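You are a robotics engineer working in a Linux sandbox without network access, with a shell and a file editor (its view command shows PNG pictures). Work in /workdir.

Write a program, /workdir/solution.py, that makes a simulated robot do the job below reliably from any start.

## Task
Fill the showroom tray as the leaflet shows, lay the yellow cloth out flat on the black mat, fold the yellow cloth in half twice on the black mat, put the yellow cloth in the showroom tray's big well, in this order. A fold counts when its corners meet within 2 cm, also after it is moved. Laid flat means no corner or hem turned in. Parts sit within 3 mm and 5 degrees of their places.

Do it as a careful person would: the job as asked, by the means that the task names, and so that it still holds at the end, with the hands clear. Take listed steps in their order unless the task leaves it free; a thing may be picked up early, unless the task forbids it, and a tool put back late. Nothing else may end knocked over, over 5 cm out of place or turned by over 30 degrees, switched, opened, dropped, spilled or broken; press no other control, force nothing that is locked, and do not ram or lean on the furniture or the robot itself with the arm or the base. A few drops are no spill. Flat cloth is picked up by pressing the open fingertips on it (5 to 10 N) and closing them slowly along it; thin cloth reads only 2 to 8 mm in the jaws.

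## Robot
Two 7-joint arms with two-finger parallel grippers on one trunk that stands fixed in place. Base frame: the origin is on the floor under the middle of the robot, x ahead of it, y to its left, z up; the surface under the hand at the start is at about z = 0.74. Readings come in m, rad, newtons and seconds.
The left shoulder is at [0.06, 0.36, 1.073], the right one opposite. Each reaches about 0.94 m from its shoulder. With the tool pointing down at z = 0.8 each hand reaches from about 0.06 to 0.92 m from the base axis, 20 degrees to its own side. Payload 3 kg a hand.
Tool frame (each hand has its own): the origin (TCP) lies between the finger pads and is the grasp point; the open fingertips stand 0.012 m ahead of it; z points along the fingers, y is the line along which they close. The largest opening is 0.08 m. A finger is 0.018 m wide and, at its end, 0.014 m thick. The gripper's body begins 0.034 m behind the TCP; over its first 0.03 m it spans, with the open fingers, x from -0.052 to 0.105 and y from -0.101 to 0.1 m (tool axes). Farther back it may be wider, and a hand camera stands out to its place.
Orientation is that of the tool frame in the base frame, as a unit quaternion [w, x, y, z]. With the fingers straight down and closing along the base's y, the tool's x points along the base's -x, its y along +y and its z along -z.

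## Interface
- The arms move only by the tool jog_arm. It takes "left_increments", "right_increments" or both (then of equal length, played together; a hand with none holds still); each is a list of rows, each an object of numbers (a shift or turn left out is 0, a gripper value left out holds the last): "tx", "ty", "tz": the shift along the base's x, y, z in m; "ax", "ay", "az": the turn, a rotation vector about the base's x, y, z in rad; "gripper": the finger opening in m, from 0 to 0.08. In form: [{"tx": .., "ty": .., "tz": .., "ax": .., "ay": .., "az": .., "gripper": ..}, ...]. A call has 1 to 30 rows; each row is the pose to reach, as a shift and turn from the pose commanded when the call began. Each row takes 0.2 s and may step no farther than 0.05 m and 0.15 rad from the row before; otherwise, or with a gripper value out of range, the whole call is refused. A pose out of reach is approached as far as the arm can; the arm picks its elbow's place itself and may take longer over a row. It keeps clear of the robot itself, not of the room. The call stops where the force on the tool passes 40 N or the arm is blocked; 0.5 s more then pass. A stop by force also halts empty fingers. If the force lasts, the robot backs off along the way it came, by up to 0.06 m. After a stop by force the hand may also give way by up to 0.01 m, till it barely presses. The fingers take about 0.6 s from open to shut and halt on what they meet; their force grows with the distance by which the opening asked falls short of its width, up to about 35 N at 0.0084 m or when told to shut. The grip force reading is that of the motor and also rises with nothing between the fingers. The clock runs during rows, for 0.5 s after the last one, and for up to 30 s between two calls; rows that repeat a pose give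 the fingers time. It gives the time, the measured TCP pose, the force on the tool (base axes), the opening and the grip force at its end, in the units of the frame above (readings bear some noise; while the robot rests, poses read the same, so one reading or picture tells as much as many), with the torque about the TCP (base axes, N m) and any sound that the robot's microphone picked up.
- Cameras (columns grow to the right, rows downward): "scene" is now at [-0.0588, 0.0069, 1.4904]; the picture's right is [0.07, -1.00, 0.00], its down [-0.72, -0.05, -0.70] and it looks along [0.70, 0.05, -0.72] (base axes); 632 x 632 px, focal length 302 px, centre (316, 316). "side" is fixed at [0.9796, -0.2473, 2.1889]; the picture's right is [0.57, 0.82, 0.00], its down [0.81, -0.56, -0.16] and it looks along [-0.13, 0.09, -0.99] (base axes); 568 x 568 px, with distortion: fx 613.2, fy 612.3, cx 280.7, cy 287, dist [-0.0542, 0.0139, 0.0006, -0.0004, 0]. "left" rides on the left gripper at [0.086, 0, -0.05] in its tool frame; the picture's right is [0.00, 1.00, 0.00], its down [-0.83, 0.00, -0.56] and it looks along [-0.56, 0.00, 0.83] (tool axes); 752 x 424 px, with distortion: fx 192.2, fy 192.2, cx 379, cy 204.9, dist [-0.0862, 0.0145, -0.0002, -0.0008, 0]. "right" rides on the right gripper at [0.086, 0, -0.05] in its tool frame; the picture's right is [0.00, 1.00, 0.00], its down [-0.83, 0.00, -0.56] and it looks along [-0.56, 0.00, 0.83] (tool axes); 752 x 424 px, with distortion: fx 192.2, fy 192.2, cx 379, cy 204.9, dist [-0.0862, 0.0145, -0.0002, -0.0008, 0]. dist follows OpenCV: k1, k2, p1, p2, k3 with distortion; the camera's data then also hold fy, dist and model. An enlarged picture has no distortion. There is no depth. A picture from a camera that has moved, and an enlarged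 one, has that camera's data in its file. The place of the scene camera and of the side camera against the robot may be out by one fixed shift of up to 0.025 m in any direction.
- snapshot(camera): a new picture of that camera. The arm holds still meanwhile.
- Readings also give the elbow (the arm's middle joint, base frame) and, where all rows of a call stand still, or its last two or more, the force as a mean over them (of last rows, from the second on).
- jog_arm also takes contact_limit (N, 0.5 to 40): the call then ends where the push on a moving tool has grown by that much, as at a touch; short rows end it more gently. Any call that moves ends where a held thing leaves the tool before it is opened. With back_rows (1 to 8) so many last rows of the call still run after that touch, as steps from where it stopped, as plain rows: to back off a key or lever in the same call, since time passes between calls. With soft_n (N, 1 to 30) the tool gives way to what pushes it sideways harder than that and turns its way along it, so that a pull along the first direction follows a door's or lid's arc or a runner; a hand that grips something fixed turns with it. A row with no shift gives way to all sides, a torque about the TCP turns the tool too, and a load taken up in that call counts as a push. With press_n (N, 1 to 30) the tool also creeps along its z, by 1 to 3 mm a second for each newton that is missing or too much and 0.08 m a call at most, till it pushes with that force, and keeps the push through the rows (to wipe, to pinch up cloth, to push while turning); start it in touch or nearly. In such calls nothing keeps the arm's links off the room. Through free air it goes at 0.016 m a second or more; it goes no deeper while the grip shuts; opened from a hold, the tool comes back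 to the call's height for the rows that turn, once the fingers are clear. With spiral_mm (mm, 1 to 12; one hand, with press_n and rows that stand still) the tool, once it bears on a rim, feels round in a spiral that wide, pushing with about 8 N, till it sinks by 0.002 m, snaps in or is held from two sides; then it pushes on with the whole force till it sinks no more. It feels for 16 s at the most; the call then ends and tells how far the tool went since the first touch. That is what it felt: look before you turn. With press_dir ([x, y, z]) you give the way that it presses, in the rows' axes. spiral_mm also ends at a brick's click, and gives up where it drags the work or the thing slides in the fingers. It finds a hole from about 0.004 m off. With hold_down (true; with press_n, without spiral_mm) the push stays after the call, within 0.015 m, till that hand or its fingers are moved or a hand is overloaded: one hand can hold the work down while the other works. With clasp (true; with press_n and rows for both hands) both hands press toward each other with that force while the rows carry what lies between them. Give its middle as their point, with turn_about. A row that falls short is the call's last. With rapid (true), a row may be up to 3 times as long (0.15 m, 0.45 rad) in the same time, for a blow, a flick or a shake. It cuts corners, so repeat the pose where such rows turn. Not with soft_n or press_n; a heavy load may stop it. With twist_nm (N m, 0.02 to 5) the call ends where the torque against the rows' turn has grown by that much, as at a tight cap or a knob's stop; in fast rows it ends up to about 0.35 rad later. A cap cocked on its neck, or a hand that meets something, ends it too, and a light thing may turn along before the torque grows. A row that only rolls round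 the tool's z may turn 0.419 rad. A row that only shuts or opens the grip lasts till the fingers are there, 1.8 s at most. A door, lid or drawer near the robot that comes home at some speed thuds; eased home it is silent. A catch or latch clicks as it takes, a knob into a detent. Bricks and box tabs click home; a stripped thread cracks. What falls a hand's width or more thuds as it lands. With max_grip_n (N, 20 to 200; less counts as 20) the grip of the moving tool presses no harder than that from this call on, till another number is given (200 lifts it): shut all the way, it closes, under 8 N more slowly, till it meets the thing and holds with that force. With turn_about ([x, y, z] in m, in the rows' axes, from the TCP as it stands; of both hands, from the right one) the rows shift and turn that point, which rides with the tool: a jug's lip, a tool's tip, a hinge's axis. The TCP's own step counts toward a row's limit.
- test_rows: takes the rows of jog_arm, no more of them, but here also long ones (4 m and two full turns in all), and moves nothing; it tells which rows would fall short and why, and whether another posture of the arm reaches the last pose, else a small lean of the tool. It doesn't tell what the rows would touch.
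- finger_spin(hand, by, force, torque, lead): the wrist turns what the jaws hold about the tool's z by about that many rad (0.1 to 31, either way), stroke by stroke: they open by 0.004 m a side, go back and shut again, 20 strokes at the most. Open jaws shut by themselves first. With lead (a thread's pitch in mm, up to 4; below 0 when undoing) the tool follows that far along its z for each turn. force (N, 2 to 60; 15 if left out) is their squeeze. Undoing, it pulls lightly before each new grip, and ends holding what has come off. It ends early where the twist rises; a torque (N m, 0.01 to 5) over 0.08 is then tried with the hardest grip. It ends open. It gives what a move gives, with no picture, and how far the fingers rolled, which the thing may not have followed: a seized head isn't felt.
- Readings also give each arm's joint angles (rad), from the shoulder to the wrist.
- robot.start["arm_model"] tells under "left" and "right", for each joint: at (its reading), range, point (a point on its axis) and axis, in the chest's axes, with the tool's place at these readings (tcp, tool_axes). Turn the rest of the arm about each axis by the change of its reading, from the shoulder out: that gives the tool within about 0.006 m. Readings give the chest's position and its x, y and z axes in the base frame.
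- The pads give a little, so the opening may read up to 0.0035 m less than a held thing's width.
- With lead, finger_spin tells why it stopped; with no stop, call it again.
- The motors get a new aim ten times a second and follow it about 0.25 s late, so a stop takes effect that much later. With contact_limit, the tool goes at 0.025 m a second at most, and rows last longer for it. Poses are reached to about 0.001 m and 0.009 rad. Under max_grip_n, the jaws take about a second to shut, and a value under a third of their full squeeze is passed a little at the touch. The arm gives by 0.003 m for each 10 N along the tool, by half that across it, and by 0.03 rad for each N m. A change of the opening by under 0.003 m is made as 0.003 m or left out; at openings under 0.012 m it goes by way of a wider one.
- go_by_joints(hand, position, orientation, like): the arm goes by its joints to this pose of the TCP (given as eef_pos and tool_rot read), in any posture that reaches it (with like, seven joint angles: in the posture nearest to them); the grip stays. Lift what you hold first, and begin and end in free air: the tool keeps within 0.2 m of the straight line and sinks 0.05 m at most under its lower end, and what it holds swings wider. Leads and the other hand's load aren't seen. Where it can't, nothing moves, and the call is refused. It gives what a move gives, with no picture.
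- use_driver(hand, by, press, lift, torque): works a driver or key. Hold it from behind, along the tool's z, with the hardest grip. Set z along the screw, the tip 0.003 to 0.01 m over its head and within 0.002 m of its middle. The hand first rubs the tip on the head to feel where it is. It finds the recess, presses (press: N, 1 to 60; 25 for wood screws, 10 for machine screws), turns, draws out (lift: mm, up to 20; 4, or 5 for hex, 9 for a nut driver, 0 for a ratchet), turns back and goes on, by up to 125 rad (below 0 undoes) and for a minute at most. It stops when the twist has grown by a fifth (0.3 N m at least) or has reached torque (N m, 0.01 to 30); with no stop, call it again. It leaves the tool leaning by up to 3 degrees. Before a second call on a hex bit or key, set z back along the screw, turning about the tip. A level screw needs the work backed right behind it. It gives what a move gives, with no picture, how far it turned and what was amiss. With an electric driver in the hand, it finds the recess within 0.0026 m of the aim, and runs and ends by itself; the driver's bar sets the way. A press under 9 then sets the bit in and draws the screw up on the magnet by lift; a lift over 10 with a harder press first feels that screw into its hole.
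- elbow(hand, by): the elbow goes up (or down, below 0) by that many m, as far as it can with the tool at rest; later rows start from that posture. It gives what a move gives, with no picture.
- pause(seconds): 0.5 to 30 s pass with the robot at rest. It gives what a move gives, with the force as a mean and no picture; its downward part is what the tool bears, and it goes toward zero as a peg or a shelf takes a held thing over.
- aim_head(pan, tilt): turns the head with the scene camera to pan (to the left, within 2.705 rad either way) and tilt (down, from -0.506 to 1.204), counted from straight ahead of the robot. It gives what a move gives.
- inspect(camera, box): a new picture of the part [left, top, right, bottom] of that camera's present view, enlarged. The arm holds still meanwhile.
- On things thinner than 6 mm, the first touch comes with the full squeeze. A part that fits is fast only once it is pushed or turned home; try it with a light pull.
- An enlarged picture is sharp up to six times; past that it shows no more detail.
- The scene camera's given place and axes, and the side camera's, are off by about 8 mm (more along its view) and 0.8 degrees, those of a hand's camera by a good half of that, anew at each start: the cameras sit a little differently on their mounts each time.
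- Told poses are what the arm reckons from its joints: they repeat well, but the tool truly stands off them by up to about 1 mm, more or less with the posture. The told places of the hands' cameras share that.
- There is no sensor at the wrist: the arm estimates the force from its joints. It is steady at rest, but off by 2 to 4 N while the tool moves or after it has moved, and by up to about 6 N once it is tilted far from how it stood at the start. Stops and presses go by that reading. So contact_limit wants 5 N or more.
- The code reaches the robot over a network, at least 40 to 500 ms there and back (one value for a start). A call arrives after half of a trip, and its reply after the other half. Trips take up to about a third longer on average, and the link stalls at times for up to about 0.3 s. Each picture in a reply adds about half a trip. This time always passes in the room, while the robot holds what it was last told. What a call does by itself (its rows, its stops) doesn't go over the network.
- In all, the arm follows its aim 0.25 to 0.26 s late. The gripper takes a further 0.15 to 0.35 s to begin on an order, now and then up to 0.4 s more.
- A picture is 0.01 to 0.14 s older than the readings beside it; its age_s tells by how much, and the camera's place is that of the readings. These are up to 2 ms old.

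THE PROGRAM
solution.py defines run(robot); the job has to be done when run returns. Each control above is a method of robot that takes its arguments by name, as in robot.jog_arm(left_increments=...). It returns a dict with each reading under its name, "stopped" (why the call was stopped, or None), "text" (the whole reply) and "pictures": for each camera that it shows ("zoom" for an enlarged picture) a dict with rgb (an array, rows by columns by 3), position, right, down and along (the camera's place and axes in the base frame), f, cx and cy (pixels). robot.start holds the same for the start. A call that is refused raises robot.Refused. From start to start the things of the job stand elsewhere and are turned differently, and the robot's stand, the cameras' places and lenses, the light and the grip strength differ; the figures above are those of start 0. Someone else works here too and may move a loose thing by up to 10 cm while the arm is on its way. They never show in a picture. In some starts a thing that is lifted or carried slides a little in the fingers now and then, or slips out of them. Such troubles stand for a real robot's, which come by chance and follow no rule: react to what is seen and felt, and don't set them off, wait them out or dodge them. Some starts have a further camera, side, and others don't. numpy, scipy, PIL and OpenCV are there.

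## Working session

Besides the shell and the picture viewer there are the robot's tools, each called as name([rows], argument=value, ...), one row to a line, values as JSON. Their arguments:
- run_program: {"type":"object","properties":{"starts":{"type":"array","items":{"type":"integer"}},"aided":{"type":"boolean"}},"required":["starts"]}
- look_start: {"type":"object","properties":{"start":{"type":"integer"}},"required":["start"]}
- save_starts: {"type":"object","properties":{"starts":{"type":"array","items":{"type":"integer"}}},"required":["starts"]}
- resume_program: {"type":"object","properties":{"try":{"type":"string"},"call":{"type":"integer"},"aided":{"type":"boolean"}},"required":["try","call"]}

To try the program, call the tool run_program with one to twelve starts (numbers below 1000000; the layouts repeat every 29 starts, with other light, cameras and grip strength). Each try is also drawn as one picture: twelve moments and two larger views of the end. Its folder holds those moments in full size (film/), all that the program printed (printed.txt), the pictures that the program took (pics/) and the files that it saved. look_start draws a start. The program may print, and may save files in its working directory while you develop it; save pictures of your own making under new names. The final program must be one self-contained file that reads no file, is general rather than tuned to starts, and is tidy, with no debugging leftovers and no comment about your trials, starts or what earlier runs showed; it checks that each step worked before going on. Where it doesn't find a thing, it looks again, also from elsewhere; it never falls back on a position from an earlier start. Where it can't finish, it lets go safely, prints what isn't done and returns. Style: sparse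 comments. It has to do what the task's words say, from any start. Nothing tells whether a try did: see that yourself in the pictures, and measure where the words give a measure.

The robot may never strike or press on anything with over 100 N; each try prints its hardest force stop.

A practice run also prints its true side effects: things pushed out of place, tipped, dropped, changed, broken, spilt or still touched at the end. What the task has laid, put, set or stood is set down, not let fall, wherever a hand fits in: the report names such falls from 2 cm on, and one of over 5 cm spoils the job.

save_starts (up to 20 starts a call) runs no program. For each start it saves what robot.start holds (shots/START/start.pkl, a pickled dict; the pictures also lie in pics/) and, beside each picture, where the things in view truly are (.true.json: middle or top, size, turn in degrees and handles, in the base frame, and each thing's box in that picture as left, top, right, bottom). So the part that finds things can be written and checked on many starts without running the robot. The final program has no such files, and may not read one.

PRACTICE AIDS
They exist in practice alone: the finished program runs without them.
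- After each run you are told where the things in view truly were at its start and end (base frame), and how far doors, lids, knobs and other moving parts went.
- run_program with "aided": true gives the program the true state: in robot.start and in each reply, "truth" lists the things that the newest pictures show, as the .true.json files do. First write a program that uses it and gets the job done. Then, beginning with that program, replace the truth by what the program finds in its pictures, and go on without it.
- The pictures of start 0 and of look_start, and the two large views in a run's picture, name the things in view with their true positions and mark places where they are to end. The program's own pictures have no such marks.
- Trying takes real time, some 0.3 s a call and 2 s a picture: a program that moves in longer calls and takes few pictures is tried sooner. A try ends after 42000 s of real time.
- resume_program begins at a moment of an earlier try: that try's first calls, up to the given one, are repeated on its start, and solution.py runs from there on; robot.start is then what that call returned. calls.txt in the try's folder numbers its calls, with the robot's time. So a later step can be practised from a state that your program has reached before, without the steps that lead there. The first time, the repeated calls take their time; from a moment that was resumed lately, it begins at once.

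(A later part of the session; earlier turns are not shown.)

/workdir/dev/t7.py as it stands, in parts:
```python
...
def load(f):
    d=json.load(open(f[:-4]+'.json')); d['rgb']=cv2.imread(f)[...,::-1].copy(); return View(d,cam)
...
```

```bash
cd /workdir && cat dev/mk.sh dev/k5.py dev/m_cloth.py dev/tr.py dev/res.py dev/r.sh dev/sp.sh dev/cor.py; cat src/f_main.py; ls; ls runs 2>/dev/null | tail -20
```

```text
#!/bin/bash
cd /workdir; cat src/*.py dev/dbg.py dev/hooks.py dev/bases_data.py dev/res.py $(for j in $@; do echo dev/$j.py; done) > solution.py; python3 -m py_compile solution.py; date

def closeups(F):
    room, arm = F.room, F.rig.right
    c = at(Outline(LAST[0], 0.752, F.where).corners[2], 0.752) - [0.012, 0.012, 0]
    for h in (0.78, 0.0, 1.57):
        if room.aim(arm, c, [c + at(d * along(h), 0.17) for d in (0.15, 0.11, 0.07)]): arm.camera.zoom(cube(c, [0.04, 0.04, 0.01]))
def job(robot):
    rig = Rig(robot); room = Room(rig); fill_tray(room); LIMIT[0] = 99
    print('%.0f' % SPY[0].t, 'TRAY FILLED')
    pickle.dump(dict(start={k: robot.start[k] for k in ('arm_model', 'chest position')}, cams={c.name: (c.mount.tolist(), c.gain.tolist()) for c in (rig.head, rig.left.camera, rig.right.camera)},
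                     well=room.tray.pos.tolist(), leaflet=[v.tolist() for v in room.leaflet]), open('base.pkl', 'wb'))
    ends = []
    for k in range(1):
        F = Folder(room)
        if k: F.where = room.tray.pos[:2]
        F.finish(); ends.append(int(gaps4().max()))
        if SPY[0].t > 2100: break
    clear_hands(room); return str(ends)
def run(robot): guarded(robot, job)

def gaps4():
    c = SPY[0].own(); return np.round([norm(c[i] - c[j]) * 1000 for i, j in ((0, 1), (1, 2), (2, 3), (3, 0), (0, 2), (1, 3))]).astype(int)
_note = note
def note(tag, *a):
    if tag == 'look':
        o, F = a; c = SPY[0].cloth
        print('%.0f' % SPY[0].t, 'LOOK f%d' % F.folds, '%.0f%%' % (o.area / 0.000729), 'at', np.round(o.middle * 1000).astype(int), 'sides', np.round(o.sides * 1000).astype(int), 'diag', np.round(np.linalg.norm(o.corners[:2] - o.corners[2:], axis=1) * 1000).astype(int), 'dent %.0f bulge %.0f short %.0f' % (o.dent * 1000, o.bulge * 1000, o.shortfall() * 1000), '| open', c['lies_open'], 'gaps', gaps4(), 'top', c['top_z'], *([np.round(SPY[0].own() * 1000).astype(int).tolist()] if F.folds else []))
        top('%d' % SPY[0].t, o); STUCK.append(SPY[0].t)
        if len(STUCK) > 3 and STUCK[-1] == STUCK[-3]: raise Trouble('stuck')
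        if len(STUCK) >= LIMIT[0]: raise Trouble('limit')
    elif tag == 'hanging':
        SHOTS.append(a[0].rgb[..., ::-1].copy()); sheet()
    elif tag == 'corner':
        v, near, c = a; im = v.rgb[..., ::-1].copy(); cv2.circle(im, tuple(int(x) for x in v.project(at(c, 0.744))), 6, (0, 0, 255), 2)
        SHOTS.append(im); sheet(); print('    corner', np.round(c * 1000), 'expected', np.round(near * 1000), np.round(SPY[0].own() * 1000).astype(int).tolist())
    elif tag == 'meet':
        print('%.0f' % SPY[0].t, 'MEET %.0f true %d' % (a[0] * 1000, gaps4().max()))
    elif tag == 'under':
        SHOTS.append(a[0].rgb[:, 164:588, ::-1].copy()); sheet(); print('    under %.2f' % a[1], gaps4())
    elif tag in ('shoved', 'open'):
        if 'trace' in globals(): trace(tag, a[0], a[0].rig.left.camera if tag == 'shoved' else a[0].rig.right.camera)
    elif tag == 'landed':
        LAND.append('%.0f:' % a[0] + ','.join('%.1f/%.1f' % (arm.read('ft_force')[2], 1000 * (arm.pos[2] - p[2])) for arm, p in a[1].items()))
    elif tag == 'pinched':
        print('    pinched', *a, '|', *LAND); LAND.clear()
    else: _note(tag, *a)
def wrapped(name):
    plain = getattr(Folder, name)
    def f(self, *a, **k):
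        print('%.0f' % SPY[0].t, ' >', name, *[np.round(x, 3) for x in a if isinstance(x, np.ndarray)]); r = plain(self, *a, **k)
        if STOP and name == STOP[0]: self.look(); raise Trouble('stop')
        return r
    setattr(Folder, name, f)
LAND = []; LIMIT = [32]; STOP = []; STUCK = []
for _n in ('spread', 'move', 'fetch', 'fold_once', 'fold_again', 'shove', 'stow'): wrapped(_n)

def trace(tag, F, cam=None):
    arm = F.rig.right
    v = cam.snap() if cam else F.rig.head.zoom(cube(at(F.grips([a for a in F.rig.arms if a.opening < 0.05] or [arm])[0], 0.81), [0.08, 0.12, 0.09]))
    im = v.rgb[..., ::-1].copy()
    if cam: im = im[100:, 214:538].copy()
    cv2.putText(im, '%s %.0f' % (tag, SPY[0].t), (5, 30), 0, 1.0, (0, 0, 255), 2); SHOTS.append(im); sheet()
    print('%.0f' % SPY[0].t, '  ', tag, np.round(SPY[0].own() * 1000).astype(int).tolist(), 'max', gaps4().max(), [a.width for a in F.rig.arms])

def resumed(robot, base):
    """A Room for a resumed try, from the truth and the mounts that the base try found."""
    import os
    first = pickle.load(open('/workdir/shots/%d/start.pkl' % (base % 29), 'rb')) if False else None
    for k, v in BASES[base]['start'].items(): robot.start.setdefault(k, v)
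    robot.start.setdefault('pictures', {})
    rig = Rig(robot); room = Room(rig); B = BASES[base]
    for arm in rig.arms:
        j = arm.read('joint angles'); want = arm.azimuth(arm.pos) + arm.side * (j[6] + math.pi)
        arm.angles[0] = want + wrap(arm.angles[0] - want)
    for cam in (rig.head, rig.left.camera, rig.right.camera):
        cam.mount, cam.gain = map(np.array, B['cams'][cam.name])
    well = np.array(B['well']); room.tray = Thing(tray_kind([]), None, well); room.mat = Thing(MAT, None, well + [0.092, 0.575, -0.006])
    room.leaflet = np.array(B['leaflet'][0]), np.array(B['leaflet'][1])
    room.parts = [Thing(PACK, 'red', well, 0)]
    room.parts = [g for step in Filler(room).steps for g in step]
    for p in room.parts: p.placed = p
    return room
#!/bin/bash
cd /workdir; date; r=$(ls -d runs/* | tail -1); echo $r; grep -v 'as much as was asked' $r/log.txt | cut -c1-420; tail -n 1 $r/calls.txt; cp $r/sheet.png tmp/m1.png
#!/bin/bash
grep -E "LOOK f0|taut|> move|> fetch|> fold_once|carry failed" /workdir/runs/$1/log.txt | sed -E 's/LOOK f0 ([0-9]+)% at (\[[^]]*\]) sides (\[[^]]*\]) diag \[[^]]*\] dent ([0-9]+) bulge ([0-9]+) short ([0-9]+).*/\1% \3 d\4 b\5 s\6/; s/^[0-9]+ ([0-9]{2})% .*/\1%/; s/^[0-9]+ +(taut|>)//; s/move.*/m/; s/0\.([0-9]+) 0\.[0-9]+ 0\.[0-9]+/w\1/; s/ +/ /g; s/\[ /[/g' | tr '\n' ';' | cut -c1-${2:-1500}; echo
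# cor.py RUN t,t,... : the four corners of the flat cloth, enlarged
exec(open('/workdir/dev/off.py').read())
ims = []
for arg in sys.argv[1:]:
    run, ts = arg.split(':'); V, cams = views_of(run)
    for t in map(float, ts.split(',')):
        tag, v = min(((tag, v) for tag, v in V if 'view_of' in tag), key=lambda x: abs(float(x[0].split('@')[1]) - t))
        own = np.array([x for x in v.things if 'cloth' in x['name']][0]['own_corners'])
        for k, c in enumerate(own):
            g = mesh(c[:2] + 0.03, c[:2] - 0.03, -0.0003); im = sample(v.rgb, v.project(np.dstack([g, np.full(g.shape[:2], c[2])])))[..., ::-1].copy()
            cv2.circle(im, (100, 100), 2, (255, 0, 0), -1); cv2.putText(im, '%.0f c%d z%.0f' % (t, k, c[2] * 1000), (3, 14), 0, 0.5, (0, 0, 255), 1); ims.append(im)
mont(ims, '/workdir/tmp/m1.png', 8, 190)


# ---------------------------------------------------------------- the job

def fill_tray(room):
    room.find_tray()
    room.find_leaflet()
    missing = room.survey(STOCK)
    if missing:
        raise Trouble('not all parts were found')
    room.calibrate()
    room.find_mat()
    Filler(room).fill()


def fold_cloth(room):
    Folder(room).finish()


def clear_hands(room):
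    """Set down whatever is still held, and take both hands up and away."""
    for arm in room.rig.arms:
        if arm.opening == 0:
            arm.go(level(arm.pose, room.table + TIP), speed=0.025, contact_limit=7)
            arm.grip(min(arm.width + 0.012, 0.08))
        if arm.pos[2] < room.table + 0.15:
            arm.go(level(arm.pose, room.table + 0.16), speed=0.1)
    for arm in room.rig.arms * bool(room.tray):
        room.park(arm)


def run(robot):
    room = Room(Rig(robot))
    left = ['fill the showroom tray', 'lay the cloth flat, fold it twice and put it in the big well']
    try:
        for step in (fill_tray, fold_cloth):
            step(room)
            left.pop(0)
    except (Trouble, robot.Refused) as trouble:
        print(f"Not done: {'; '.join(left)} ({trouble})")
    clear_hands(room)
__pycache__
dev
pics
runs
shots
solution.py
src
start0
tmp
106_start179
106_start181
106_start182
106_start183
106_start184
106_start185
106_start186
106_start187
107_start186
108_start186
109_start186
110_start185
111_start162
112_start185
113_start188
113_start189
113_start190
113_start191
113_start192
113_start193
```

```bash
cd /workdir && for r in 188 189 190 191 193; do echo == $r; dev/sp.sh 113_start$r 1300; done; cat dev/off.py; python3 - <<'E'
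import json,glob
f=sorted(glob.glob('/workdir/runs/113_start190/pics/*.true.json'))
print(len(f)); 
for x in json.load(open(f[-1])) if f else []:
    print(x) if 'cloth' in str(x)[:200] else None
E
```

```text
== 188
389 carry failed red watch head 0.0242 stopped in row 20 (right hand): the held thing left the tool; the commanded pose is now the measured one;32%; w147;74%; w235;79%; m;1445 104% [276 263 271 265] d1 b7 s5; m;1467 104% [275 263 269 270] d1 b10 s6; w235;93%; w233;81%; m;1614 106% [272 271 270 272] d0 b7 s3; fold_once; w088;31%; w182;30%; fetch;36%; w254;45%; w219;66%; w232;79%; m;2179 102% [262 250 255 269] d0 b19 s22; w236;92%; w225;81%; m;2320 105% [265 277 267 269] d1 b12 s5; w24;94%; w239;87%; w234;81%; m;2548 105% [262 270 270 270] d0 b14 s7; m;2580 104% [255 272 267 267] d0 b12 s11; w223;95%; w254;89%; w226;85%; w248;81%; w231;75%; m;97%; w232;90%; w242;80%; m;3091 103% [260 276 265 262] d7 b11 s9; w234;91%; w231;78%; m;3250 103% [273 270 274 256] d8 b15 s10; w229;93%; w235;81%; m;3397 105% [265 276 268 269] d3 b11 s5; fold_once; w087;45%; w127;56%; w22;77%; m;3776 102% [266 258 275 262] d3 b14 s8; w24;93%; w227;81%; m;3924 105% [270 273 264 268] d0 b13 s6; m;3956 103% [265 270 260 268] d0 b12 s10; w229;91%; w237;80%; m;4102 103% [261 268 258 264] d0 b11 s12; w227;93%; w235;81%; m;4255 104% [274 272 263 267] d0 b11 s8; fold_once;

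== 189
31%; m;33%; w137;53%; w225;86%; w238;79%; m;674 103% [272 273 273 266] d2 b6 s3; m;692 104% [269 275 273 271] d2 b6 s2; fold_once; m;717 104% [268 273 273 267] d3 b8 s4; fold_once;

== 190
27%; w195;89%; w235;82%; m;645 105% [273 267 271 269] d0 b9 s4; fold_once; w091;59%; w21;79%; m;929 105% [272 252 275 265] d0 b12 s9; w237;94%; w228;82%; m;1050 107% [279 268 277 269] d1 b10 s2; fold_once; w086;55%; w134;55%; w142;51%; w157;59%; w204;73%; m;1485 101% [235 267 269 270] d8 b20 s20; w235;92%; w238;81%; m;1607 107% [274 273 279 269] d0 b5 s3; fold_once; w1;30%; w191;33%; fetch;38%; w35;50%; m;50%; w239;89%; m;2044 103% [270 264 271 265] d3 b8 s10; m;2061 105% [274 266 271 271] d1 b9 s5; fold_once; fetch;31%; w201;41%; w22;48%; fetch;38%; w206;73%; w224;65%; m;97%; w205;96%; w233;78%; m;2781 102% [273 255 242 275] d0 b14 s21; w235;91%; w216;78%; m;2911 101% [279 278 246 243] d1 b19 s22; w213;85%; w236;76%; m;3045 102% [269 246 255 264] d0 b22 s24; w235;89%; w216;79%; m;3171 102% [280 280 244 245] d2 b19 s23; w209;89%; w228;78%; m;3303 102% [270 246 253 273] d0 b17 s24; w232;90%; w219;82%; m;3423 102% [280 278 248 245] d2 b21 s23; w209;81%; w214;78%; m;97%; w213;80%; w222;73%; m;3698 101% [269 254 238 273] d0 b14 s25; w239;90%; w235;85%; m;3826 101% [274 277 234 265] d2 b14 s21; w232;90%; w232;84%; w232;83%; w211;81%; m;99%; w217;89%; w229;76%; m;4215 101% [272 249 242 267] d0 b17 s24; w232;88%; w215;80%; m;4364 100% [280 279 239 245] d1 b15 s24; w211;89%; w235;75%; m;

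== 191
31%; w141;61%; w347;49%; w19;44%; m;51%; w202;48%; m;47%; w348;47%; w242;59%; m;1077 100% [253 270 229 265] d3 b34 s33; w221;91%; w231;88%; w232;78%; m;1279 104% [264 276 259 267] d2 b10 s11; w23;94%; w235;82%; m;1411 106% [274 275 263 271] d0 b11 s9; w236;94%; w233;82%; m;1543 106% [265 277 264 272] d0 b13 s5; w236;94%; w237;1652 LOOK f0 82% at [611 154] sides [211 277 203 270] diag [339 347] dent -0 bulge 12 short 57 | open 0.77 gaps [266 223 265 210 352 333] top 0.752; m;1674 106% [273 276 265 270] d0 b12 s6; fold_once;

== 193
273 carry failed orange watch head 0.0211 stopped in row 4 (right hand): the held thing left the tool; the commanded pose is now the measured one;31%; w142;29%; m;28%; w145;45%; fetch;58%; m;70%; w351;49%; w208;75%; m;98%; w235;92%; w232;87%; w221;75%; m;1132 104% [258 275 256 268] d0 b14 s12; w231;91%; w231;78%; m;1257 104% [272 271 258 256] d2 b17 s12; w214;82%; w224;78%; m;1410 103% [253 274 250 272] d3 b21 s14; w232;94%;1498 carry failed None 0.0 0.0022;63%; w24;87%; w224;79%; m;1668 105% [264 279 261 269] d1 b13 s9; w232;90%; w232;79%; m;1798 104% [272 268 257 261] d0 b17 s15; w225;93%; w25;92%; w231;78%; m;1984 105% [263 279 260 273] d1 b14 s9; w236;90%;2086 carry failed stopped in row 3 (left hand): the force on the tool changed by as much as was asked; the commanded pose now lies on the row's line, as far along as the tool got 0.0068 0.0;25%; w12;35%; w188;75%; w227;79%; m;2321 103% [267 257 264 268] d3 b16 s16; w237;92%; w225;79%; m;2463 104% [268 269 263 256] d0 b16 s13; w226;93%; w233;82%; m;2605 105% [252 276 265 271] d0 b19 s16; w239;94%; w224;80%; m;2741 105% [273 274 260 260] d0 b15 s10; w231;95%; w234;83%; m;2872 105% [263 277 259 272] d0 b13 s6; w237;95%; w239;80%; m;3003 106% [262 272 266 272] d0 b13 s12; w23;94%; w234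;80%; m;3130 105% [262 276 259 268] d1 b13 s

import json,glob,sys,pickle,os,time
sys.path.insert(0,'/workdir')
for _f in sorted(glob.glob('/workdir/src/*.py')): exec(compile(open(_f).read(),_f,'exec'))
from dev.mont import mont
from dev.truth import things as true_things
np.set_printoptions(precision=4,suppress=True,linewidth=170)
class FakeCam:
    def __init__(s,name): s.name=name; s.mount=np.zeros(6); s.gain=np.ones(3); s.arm=None if name=='scene' else name
def unpack(d,cams):
    v=View.__new__(View); vars(v).update({k:x for k,x in d.items() if k not in('png','name','mount','gain')})
    v.rgb=cv2.imdecode(d['png'],1); v.tints={}
    v.camera=cams.setdefault(d['name'],FakeCam(d['name'])); v.saved=(d['mount'],d['gain']); v.camera.mount,v.camera.gain=d['mount'].copy(),d['gain'].copy(); return v
def views_of(run):
    cams={}
    return [(t,unpack(d,cams)) for t,d in pickle.load(open(f'/workdir/runs/{run}/views.pkl','rb'))],cams
def draw(v,things,crop=None):
    im=v.rgb[...,::-1].copy(); S=16
    for t in things:
        for pts in [e[0] for e in t.kind.edges]+t.kind.bodies[1:]:
            h=cv2.convexHull((v.project(t.world(pts))*S).astype(np.int32)); cv2.polylines(im,[h],True,(0,255,255),1,cv2.LINE_AA,4)
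    c=cv2.findContours(hand_mask(v),0,1)[0]; cv2.drawContours(im,c,-1,(255,0,255),1)
    return im
KINDS={'pack':PACK,'head':WATCH,'charger':CHARGER,'bottle':BOTTLE}
def truth_parts(ts):
    out=[]
    for t in ts:
        k=KINDS.get(t['name'].split()[-1])
        if k:
            p=np.array(t['centre']); 
            if t.get('tilt',0)==0 and abs(p[2]-0.74-k.half[2])<0.0011: p[2]=0.74+k.half[2]
            out.append(Thing(k,{CHARGER:'blue',BOTTLE:'sky'}.get(k,t['name'].split()[0]),p,math.radians(t['yaw'])))
    return out
0
```

```bash
cd /workdir && grep -v 'as much as was asked' runs/113_start191/log.txt | sed -n '/TRAY FILLED/,$p' | cut -c1-200 | head -90; T=$(grep 'LOOK f0' runs/113_start191/log.txt | awk '{print $1}' | head -14 | tr '\n' ',' | sed 's/,$//'); python3 dev/cor.py 113_start191:$T
```

```text
636 TRAY FILLED
645 LOOK f0 31% at [721 186] sides [ 66 239  37 250] diag [236 261] dent 2 bulge 53 short 284 | open 0.27 gaps [ 79 149 141 116 228  57] top 0.807
645  > spread
645   pair 2.89 [0.6801 0.2146] [0.7275 0.0877] -1.0 [-0. -0.]
    pinched 0.0019 0.0021 | 6:5.5/0.7,6.4/0.9
673   taut 0.141 0.248 0.62
702 LOOK f0 61% at [713  45] sides [247 197 246 152] diag [268 331] dent 17 bulge 43 short 100 | open 0.57 gaps [177 172 222 212 314 226] top 0.77
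702  > spread
702   pair 1.76 [0.6037 0.1318] [ 0.7917 -0.0727] -1.0 [-0.  0.]
    pinched 0.0021 0.0019 | 6:6.9/0.5,7.0/-1.2
734   taut 0.347 0.14 0.39
761 LOOK f0 49% at [773  60] sides [ 29 371  19 356] diag [359 371] dent 6 bulge 144 short 268 | open 0.45 gaps [261 201 196 228 357  37] top 0.764
761  > spread
761   pair 1.87 [0.6921 0.0547] [ 0.8155 -0.0961] -1.0 [-0.  0.]
    pinched 0.0032 0.0067 | 6:6.3/1.0,4.7/4.0
792   taut 0.19 0.18 0.35
820 LOOK f0 44% at [755  89] sides [174 101 202 321] diag [244 275] dent 31 bulge 30 short 190 | open 0.41 gaps [225 171 183 210 297  24] top 0.77
820  > spread
820   pair -0.27 [0.6247 0.183 ] [ 0.8094 -0.0379] -1.0 [-0.0263 -0.0301]
820  > move [-0.026 -0.03 ]
853 LOOK f0 51% at [742  69] sides [173 279  12 328] diag [329 284] dent 20 bulge 57 short 182 | open 0.47 gaps [224 177 175 206 309  19] top 0.767
853  > spread
853   pair 0.2 [0.7837 0.1309] [ 0.7954 -0.0602] 1.0 [-0. -0.]
    pinched 0.0017 0.0025 | 4:6.1/1.0 6:5.7/1.2,7.2/-1.4
879   taut 0.202 0.196 0.37
907 LOOK f0 48% at [748  60] sides [374 178 277  28] diag [274 387] dent 21 bulge 53 short 186 | open 0.46 gaps [241 239 212 228 384  39] top 0.766
907  > spread
907   pair 0.22 [0.6217 0.1569] [ 0.8457 -0.0932] -1.0 [-0.04   -0.0014]
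907  > move [-0.04  -0.001]
937 LOOK f0 47% at [725  54] sides [226 267   5 373] diag [371 271] dent 22 bulge 19 short 191 | open 0.45 gaps [267 229 222 220 375  54] top 0.764
937  > spread
937   pair 1.14 [0.5885 0.1483] [ 0.8064 -0.0975] -1.0 [-0.  0.]
   [959.6] stopped in row 7 (left hand): the held thing left the tool; the commanded pose is now the measured one
    pinched 0.0017 0.0019 | 5:4.9/1.1 7:8.3/0.7,0.7/-1.2 7:6.6/0.7,6.5/-1.6
970   taut 0.348 0.136 0.38
996 LOOK f0 47% at [775  55] sides [193 358  44 255] diag [266 370] dent 14 bulge 45 short 194 | open 0.44 gaps [243 219 210 195 370  59] top 0.766
996  > spread
996   pair 2.49 [0.8278 0.2023] [0.7152 0.0029] -1.0 [-0. -0.]
    pinched 0.0023 0.0019 | 7:5.3/0.6,5.8/0.8
1022   taut 0.242 0.204 0.69
1049 LOOK f0 59% at [581 127] sides [146 263 141 257] diag [277 316] dent 5 bulge 32 short 121 | open 0.56 gaps [243 192 231 189 345 256] top 0.754
1049  > move [0.17 0.  ]
1077 LOOK f0 100% at [698 129] sides [253 270 229 265] diag [334 385] dent 3 bulge 34 short 33 | open 0.94 gaps [247 254 240 231 384 297] top 0.758
1077  > spread
1077   pair 1.86 [0.6029 0.2615] [0.5832 0.0453] -1.0 [ 0. -0.]
    pinched 0.0021 0.0019 | 6:3.4/0.8 6:6.3/0.7 6:6.7/0.6,5.4/0.5
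1109   taut 0.221 0.24 0.82
1137 LOOK f0 91% at [707  16] sides [241 276 213 267] diag [368 338] dent 5 bulge 30 short 33 | open 0.86 gaps [256 218 242 206 353 298] top 0.759
1137  > spread
1137   pair 1.94 [0.8034 0.1404] [ 0.8102 -0.0965] 1.0 [-0.  0.]
    pinched 0.0021 0.0021 | 6:7.3/0.9,5.4/-1.7
1164   taut 0.231 0.216 0.75
1192 LOOK f0 88% at [732  23] sides [222 268 206 272] diag [359 330] dent 3 bulge 34 short 41 | open 0.82 gaps [263 227 240 218 356 314] top 0.766
1192  > spread
1192   pair 1.71 [0.6646 0.1315] [ 0.6514 -0.1029] -1.0 [0. 0.]
    pinched 0.0 0.0021 | 7:7.3/1.2,0.9/-1.1 7:6.6/1.2,6.6/-1.5
    pinched 0.0023 | 8:8.9/0.9
1229   taut 0.232 0.228 0.82
1257 LOOK f0 78% at [605 169] sides [201 277 192 270] diag [344 328] dent 2 bulge 12 short 70 | open 0.74 gaps [271 223 247 190 358 300] top 0.749
1257  > move [0.13 0.  ]
1279 LOOK f0 104% at [701 169] sides [264 276 259 267] diag [386 368] dent 2 bulge 10 short 11 | open 0.97 gaps [269 265 259 258 384 359] top 0.75
1279  > spread
1279   pair 1.91 [0.5897 0.27  ] [0.5965 0.0423] -1.0 [ 0. -0.]
    pinched 0.0019 0.0019 | 5:6.5/0.6 7:6.3/0.7,7.4/0.3
1307   taut 0.23 0.236 0.85
1335 LOOK f0 94% at [702  39] sides [238 275 248 276] diag [364 371] dent 3 bulge 9 short 31 | open 0.89 gaps [272 219 258 228 356 337] top 0.752
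1335  > spread
1335   pair 3.76 [0.6046 0.158 ] [ 0.611  -0.0815] -1.0 [ 0. -0.]
    pinched 0.0019 0.0019 | 6:7.8/0.7,5.9/-1.4
1361   taut 0.235 0.228 0.83
1388 LOOK f0 82% at [611 154] sides [213 275 203 269] diag [336 349] dent 1 bulge 11 short 56 | open 0.77 gaps [266 224 263 211 354 331] top 0.751
1388  > move [0.119 0.   ]
1411 LOOK f0 106% at [699 153] sides [274 275 263 271] diag [375 391] dent 0 bulge 11 short 9 | open 0.98 gaps [265 270 260 260 388 359] top 0.755
1411  > spread
1411   pair 4.21 [0.5875 0.275 ] [0.5876 0.0388] -1.0 [ 0. -0.]
    pinched 0.0019 0.0019 | 5:2.9/0.7 6:6.1/0.7,6.2/0.4
1436   taut 0.236 0.232 0.86
1464 LOOK f0 94% at [701  26] sides [244 272 239 273] diag [372 357] dent 5 bulge 12 short 25 | open 0.89 gaps [265 226 263 213 356 331] top 0.755
1464  > spread
1464   pair 2.56 [0.6073 0.1367] [ 0.6098 -0.1005] -1.0 [0. 0.]
    pinched 0.0019 0.0019 | 6:7.7/0.7,1.3/-0.9 6:7.4/0.7,5.3/-1.4
1492   taut 0.233 0.236 0.87
1521 LOOK f0 82% at [611 162] sides [204 278 210 268] diag [346 339] dent 1 bulge 10 short 60 | open 0.78 gaps [271 216 259 215 351 332] top 0.749
1521  > move [0.118 0.   ]
1543 LOOK f0 106% at [698 161] sides [265 277 264 272] diag [388 374] dent 0 bulge 13 short 5 | open 0.98 gaps [268 267 259 264 386 362] top 0.751
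1543  > spread
1543   pair 2.14 [0.5923 0.2761] [0.5868 0.0415] -1.0 [ 0. -0.]
    pinched 0.0019 0.0019 | 4:5.4/0.6 6:3.4/0.8,6.4/0.2 6:6.9/0.7,5.8/0.2
1572   taut 0.236 0.232 0.86
1599 LOOK f0 94% at [702  34] sides [241 275 250 273] diag [363 373] dent 4 bulge 7 short 30 | open 0.89 gaps [269 219 260 231 355 339] top 0.751
```

View /workdir/tmp/m1.png

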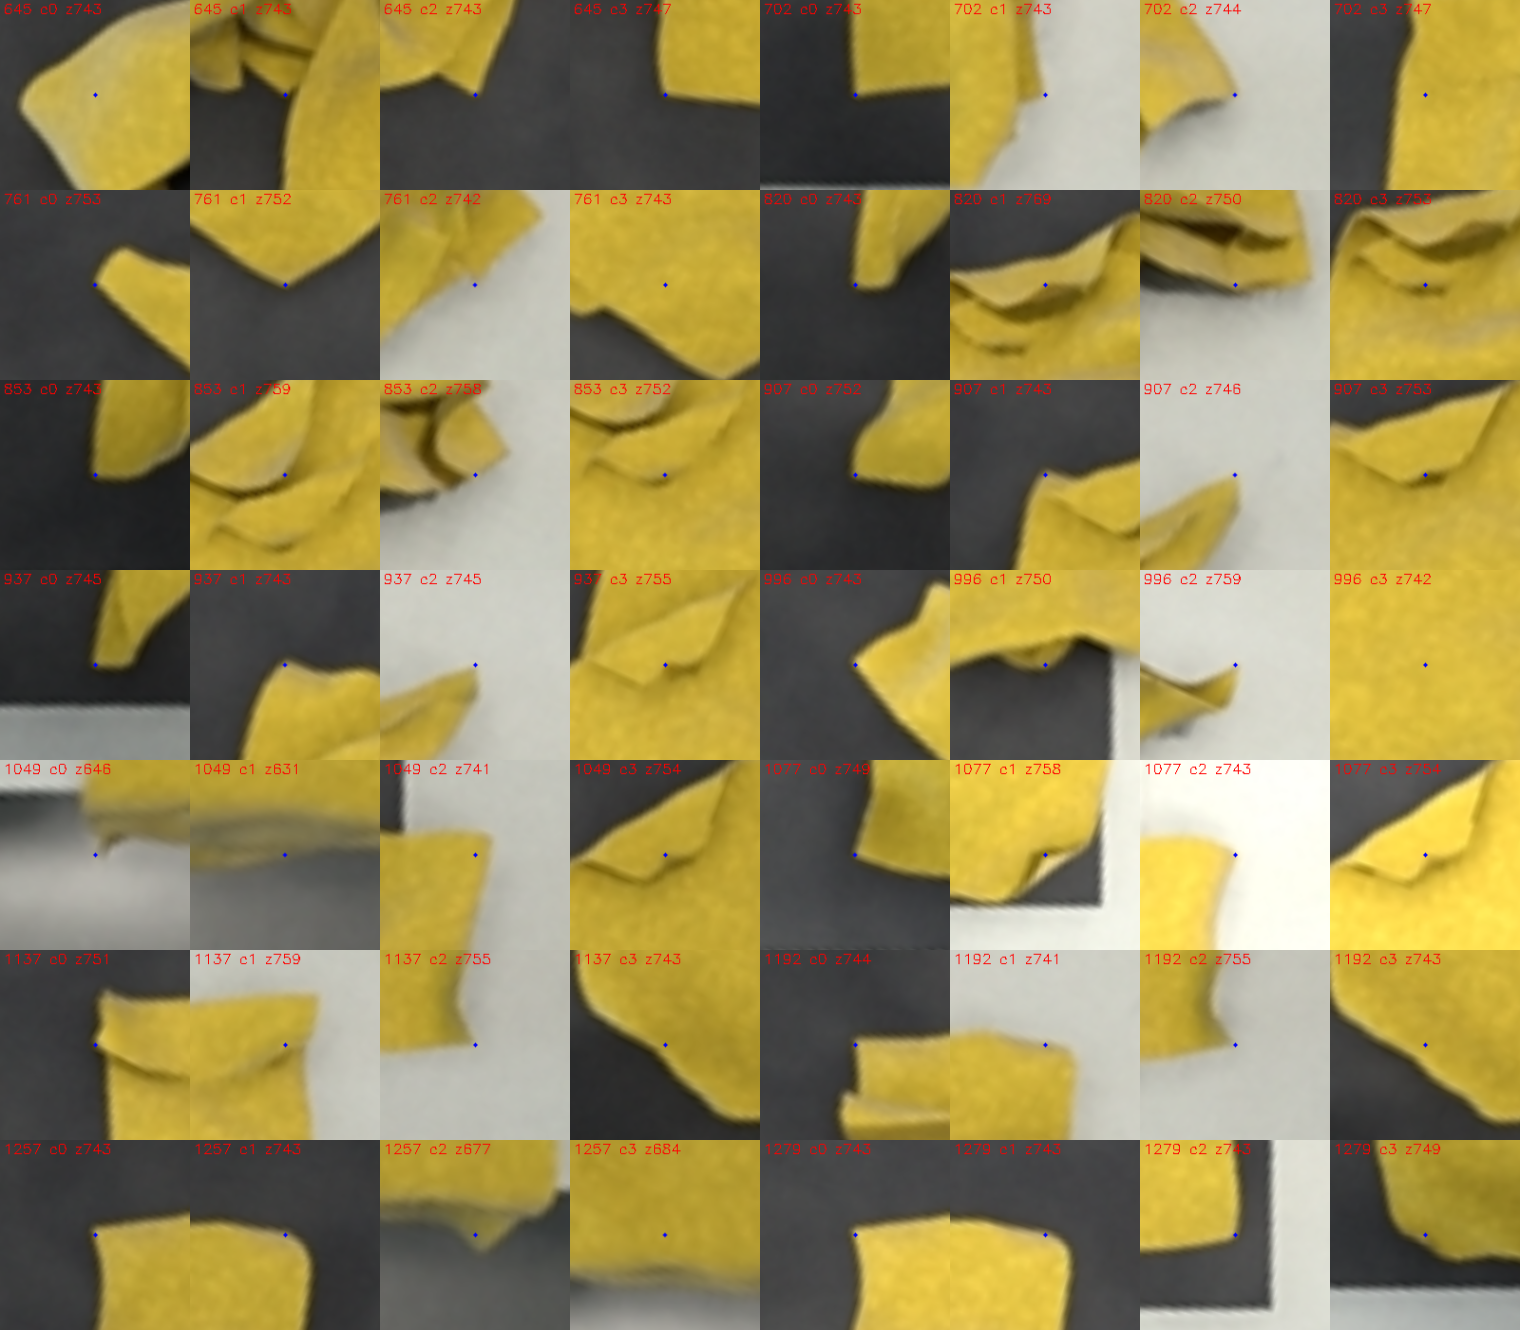

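```bash
cd /workdir && nproc; grep -v 'as much as was asked' runs/113_start193/log.txt | sed -n '/TRAY FILLED/,$p' | cut -c1-150 | grep -E "LOOK|pair|pinched|fetch " | head -44; T=$(grep 'LOOK f0' runs/113_start193/log.txt | awk '{print $1}' | head -14 | tr '\n' ',' | sed 's/,$//'); python3 dev/cor.py 113_start193:$T
```

```text
2
556 LOOK f0 31% at [704 217] sides [189  97 159 115] diag [238 160] dent 6 bulge 39 short 284 | open 0.27 gaps [ 88 111 153  86 197  57] top 0.791
556   pair 1.88 [0.6793 0.2538] [0.6722 0.1302] -1.0 [ 0. -0.]
    pinched 0.0022 0.0022 | 8:6.3/1.9,5.8/1.2
626 LOOK f0 29% at [785  61] sides [ 62 186 118 215] diag [221 213] dent 18 bulge 29 short 188 | open 0.26 gaps [ 51 193 192  90 212  41] top 0.782
626   pair 0.87 [0.72   0.1134] [ 0.8196 -0.0439] -1.0 [-0.0399 -0.0021]
654 LOOK f0 28% at [761  62] sides [102 148  81 200] diag [225 160] dent 5 bulge 38 short 215 | open 0.25 gaps [ 39 190 188  57 197  20] top 0.786
654   pair 0.99 [0.7135 0.1111] [ 0.7896 -0.037 ] -1.0 [-0. -0.]
    pinched 0.0 0.005 | 7:5.1/2.9 7:4.9/1.7,1.1/-1.5 7:6.2/1.5,7.7/-1.8
    pinched 0.0015 | 9:8.7/1.1
729 LOOK f0 45% at [734  15] sides [222 170 247  73] diag [263 256] dent 21 bulge 37 short 160 | open 0.4 gaps [131 111 185 244 238 180] top 0.786
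729   fetch left [0.8012 0.1058]
    pinched 0.0019 | 8:5.8/-0.1
769 LOOK f0 58% at [622  93] sides [116 202 231 293] diag [248 339] dent 10 bulge 14 short 140 | open 0.54 gaps [117 178 246 213  97 320] top 0.777
791 LOOK f0 70% at [693  99] sides [249 239 247 151] diag [326 298] dent 22 bulge 17 short 85 | open 0.65 gaps [ 75 240 249 243 209 318] top 0.769
791   pair 1.75 [0.7108 0.2432] [ 0.63   -0.0232] -1.0 [ 0. -0.]
    pinched 0.0019 0.0015 | 7:3.4/1.1 7:6.6/0.7 9:5.0/0.3,4.9/-1.6 9:7.6/0.2,9.3/-1.7
846 LOOK f0 49% at [770  48] sides [153 348  29 275] diag [279 356] dent 17 bulge 95 short 192 | open 0.44 gaps [251 249 220 224   6 339] top 0.764
846   pair 1.4 [0.685  0.0647] [ 0.8217 -0.1127] -1.0 [-0.  0.]
    pinched 0.0019 0.0019 | 8:4.7/0.7,8.1/-1.7 8:9.6/0.3,9.7/-1.8
905 LOOK f0 75% at [602 177] sides [203 255 166 265] diag [324 313] dent 1 bulge 25 short 78 | open 0.71 gaps [244 225 233 165 310 300] top 0.757
927 LOOK f0 98% at [695 175] sides [261 226 249 265] diag [341 366] dent 0 bulge 29 short 41 | open 0.91 gaps [251 261 226 208 364 299] top 0.765
927   pair 3.22 [0.579  0.2825] [0.5987 0.0541] -1.0 [ 0. -0.]
    pinched 0.0019 0.0019 | 7:1.0/0.2 7:6.5/0.1 7:2.9/0.7,4.9/0.6 7:6.8/0.2,6.9/0.5
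979 LOOK f0 92% at [705  26] sides [239 276 249 241] diag [356 354] dent 5 bulge 21 short 21 | open 0.88 gaps [258 225 246 201 335 324] top 0.763
979   pair 2.42 [0.7988 0.1478] [ 0.8081 -0.0941] 1.0 [-0.  0.]
    pinched 0.0019 0.0022 | 9:5.6/0.2,7.9/-1.7 9:9.6/0.1,7.8/-1.7
1036 LOOK f0 87% at [721  31] sides [216 278 244 240] diag [348 343] dent 8 bulge 22 short 29 | open 0.81 gaps [247 227 245 204 333 321] top 0.768
1036   pair 1.75 [0.6478 0.1431] [ 0.6363 -0.0821] -1.0 [ 0. -0.]
    pinched 0.0 0.0019 | 7:6.9/0.5,0.7/-1.4 7:6.5/0.5,6.2/-1.8
    pinched 0.0022 | 10:8.3/0.4
1108 LOOK f0 75% at [598 177] sides [194 275 175 273] diag [340 320] dent 2 bulge 13 short 84 | open 0.71 gaps [261 201 254 208 349 307] top 0.749
1132 LOOK f0 104% at [697 176] sides [258 275 256 268] diag [380 368] dent 0 bulge 14 short 12 | open 0.97 gaps [261 254 256 249 377 342] top 0.754
1132   pair 1.89 [0.585 0.28 ] [0.6012 0.0493] -1.0 [ 0. -0.]
    pinched 0.0019 0.0019 | 8:4.5/0.3 8:7.3/0.1 7:2.0/0.8,7.8/0.3 7:9.0/0.4,7.5/0.3
1186 LOOK f0 91% at [704  38] sides [234 275 232 275] diag [352 369] dent 8 bulge 13 short 34 | open 0.84 gaps [264 215 255 208 355 313] top 0.754
1186   pair 2.26 [0.6174 0.1618] [ 0.6161 -0.0751] -1.0 [ 0. -0.]
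    pinched 0.0019 0.0019 | 7:9.8/0.1,7.7/-1.6
1234 LOOK f0 78% at [603 147] sides [191 272 195 269] diag [323 341] dent 0 bulge 18 short 75 | open 0.74 gaps [256 209 255 198 345 308] top 0.749
1257 LOOK f0 104% at [697 147] sides [272 271 258 256] diag [364 383] dent 2 bulge 17 short 12 | open 0.97 gaps [255 256 254 247 379 335] top 0.752
1257   pair 2.44 [0.8016 0.2573] [0.8002 0.021 ] 1.0 [-0. -0.]
    pinched 0.0 0.0015 | 6:3.2/0.5 6:5.7/0.4 7:4.6/-0.0,4.3/0.2 7:5.7/-0.1,7.7/0.1
    pinched 0.0019 | 10:8.5/-0.2
1330 LOOK f0 82% at [717  39] sides [246 264 182 270] diag [319 361] dent 13 bulge 14 short 77 | open 0.77 gaps [260 243 232 171 359 271] top 0.77
1330   pair 2.42 [0.673  0.1836] [ 0.6141 -0.0376] -1.0 [ 0. -0.]
```

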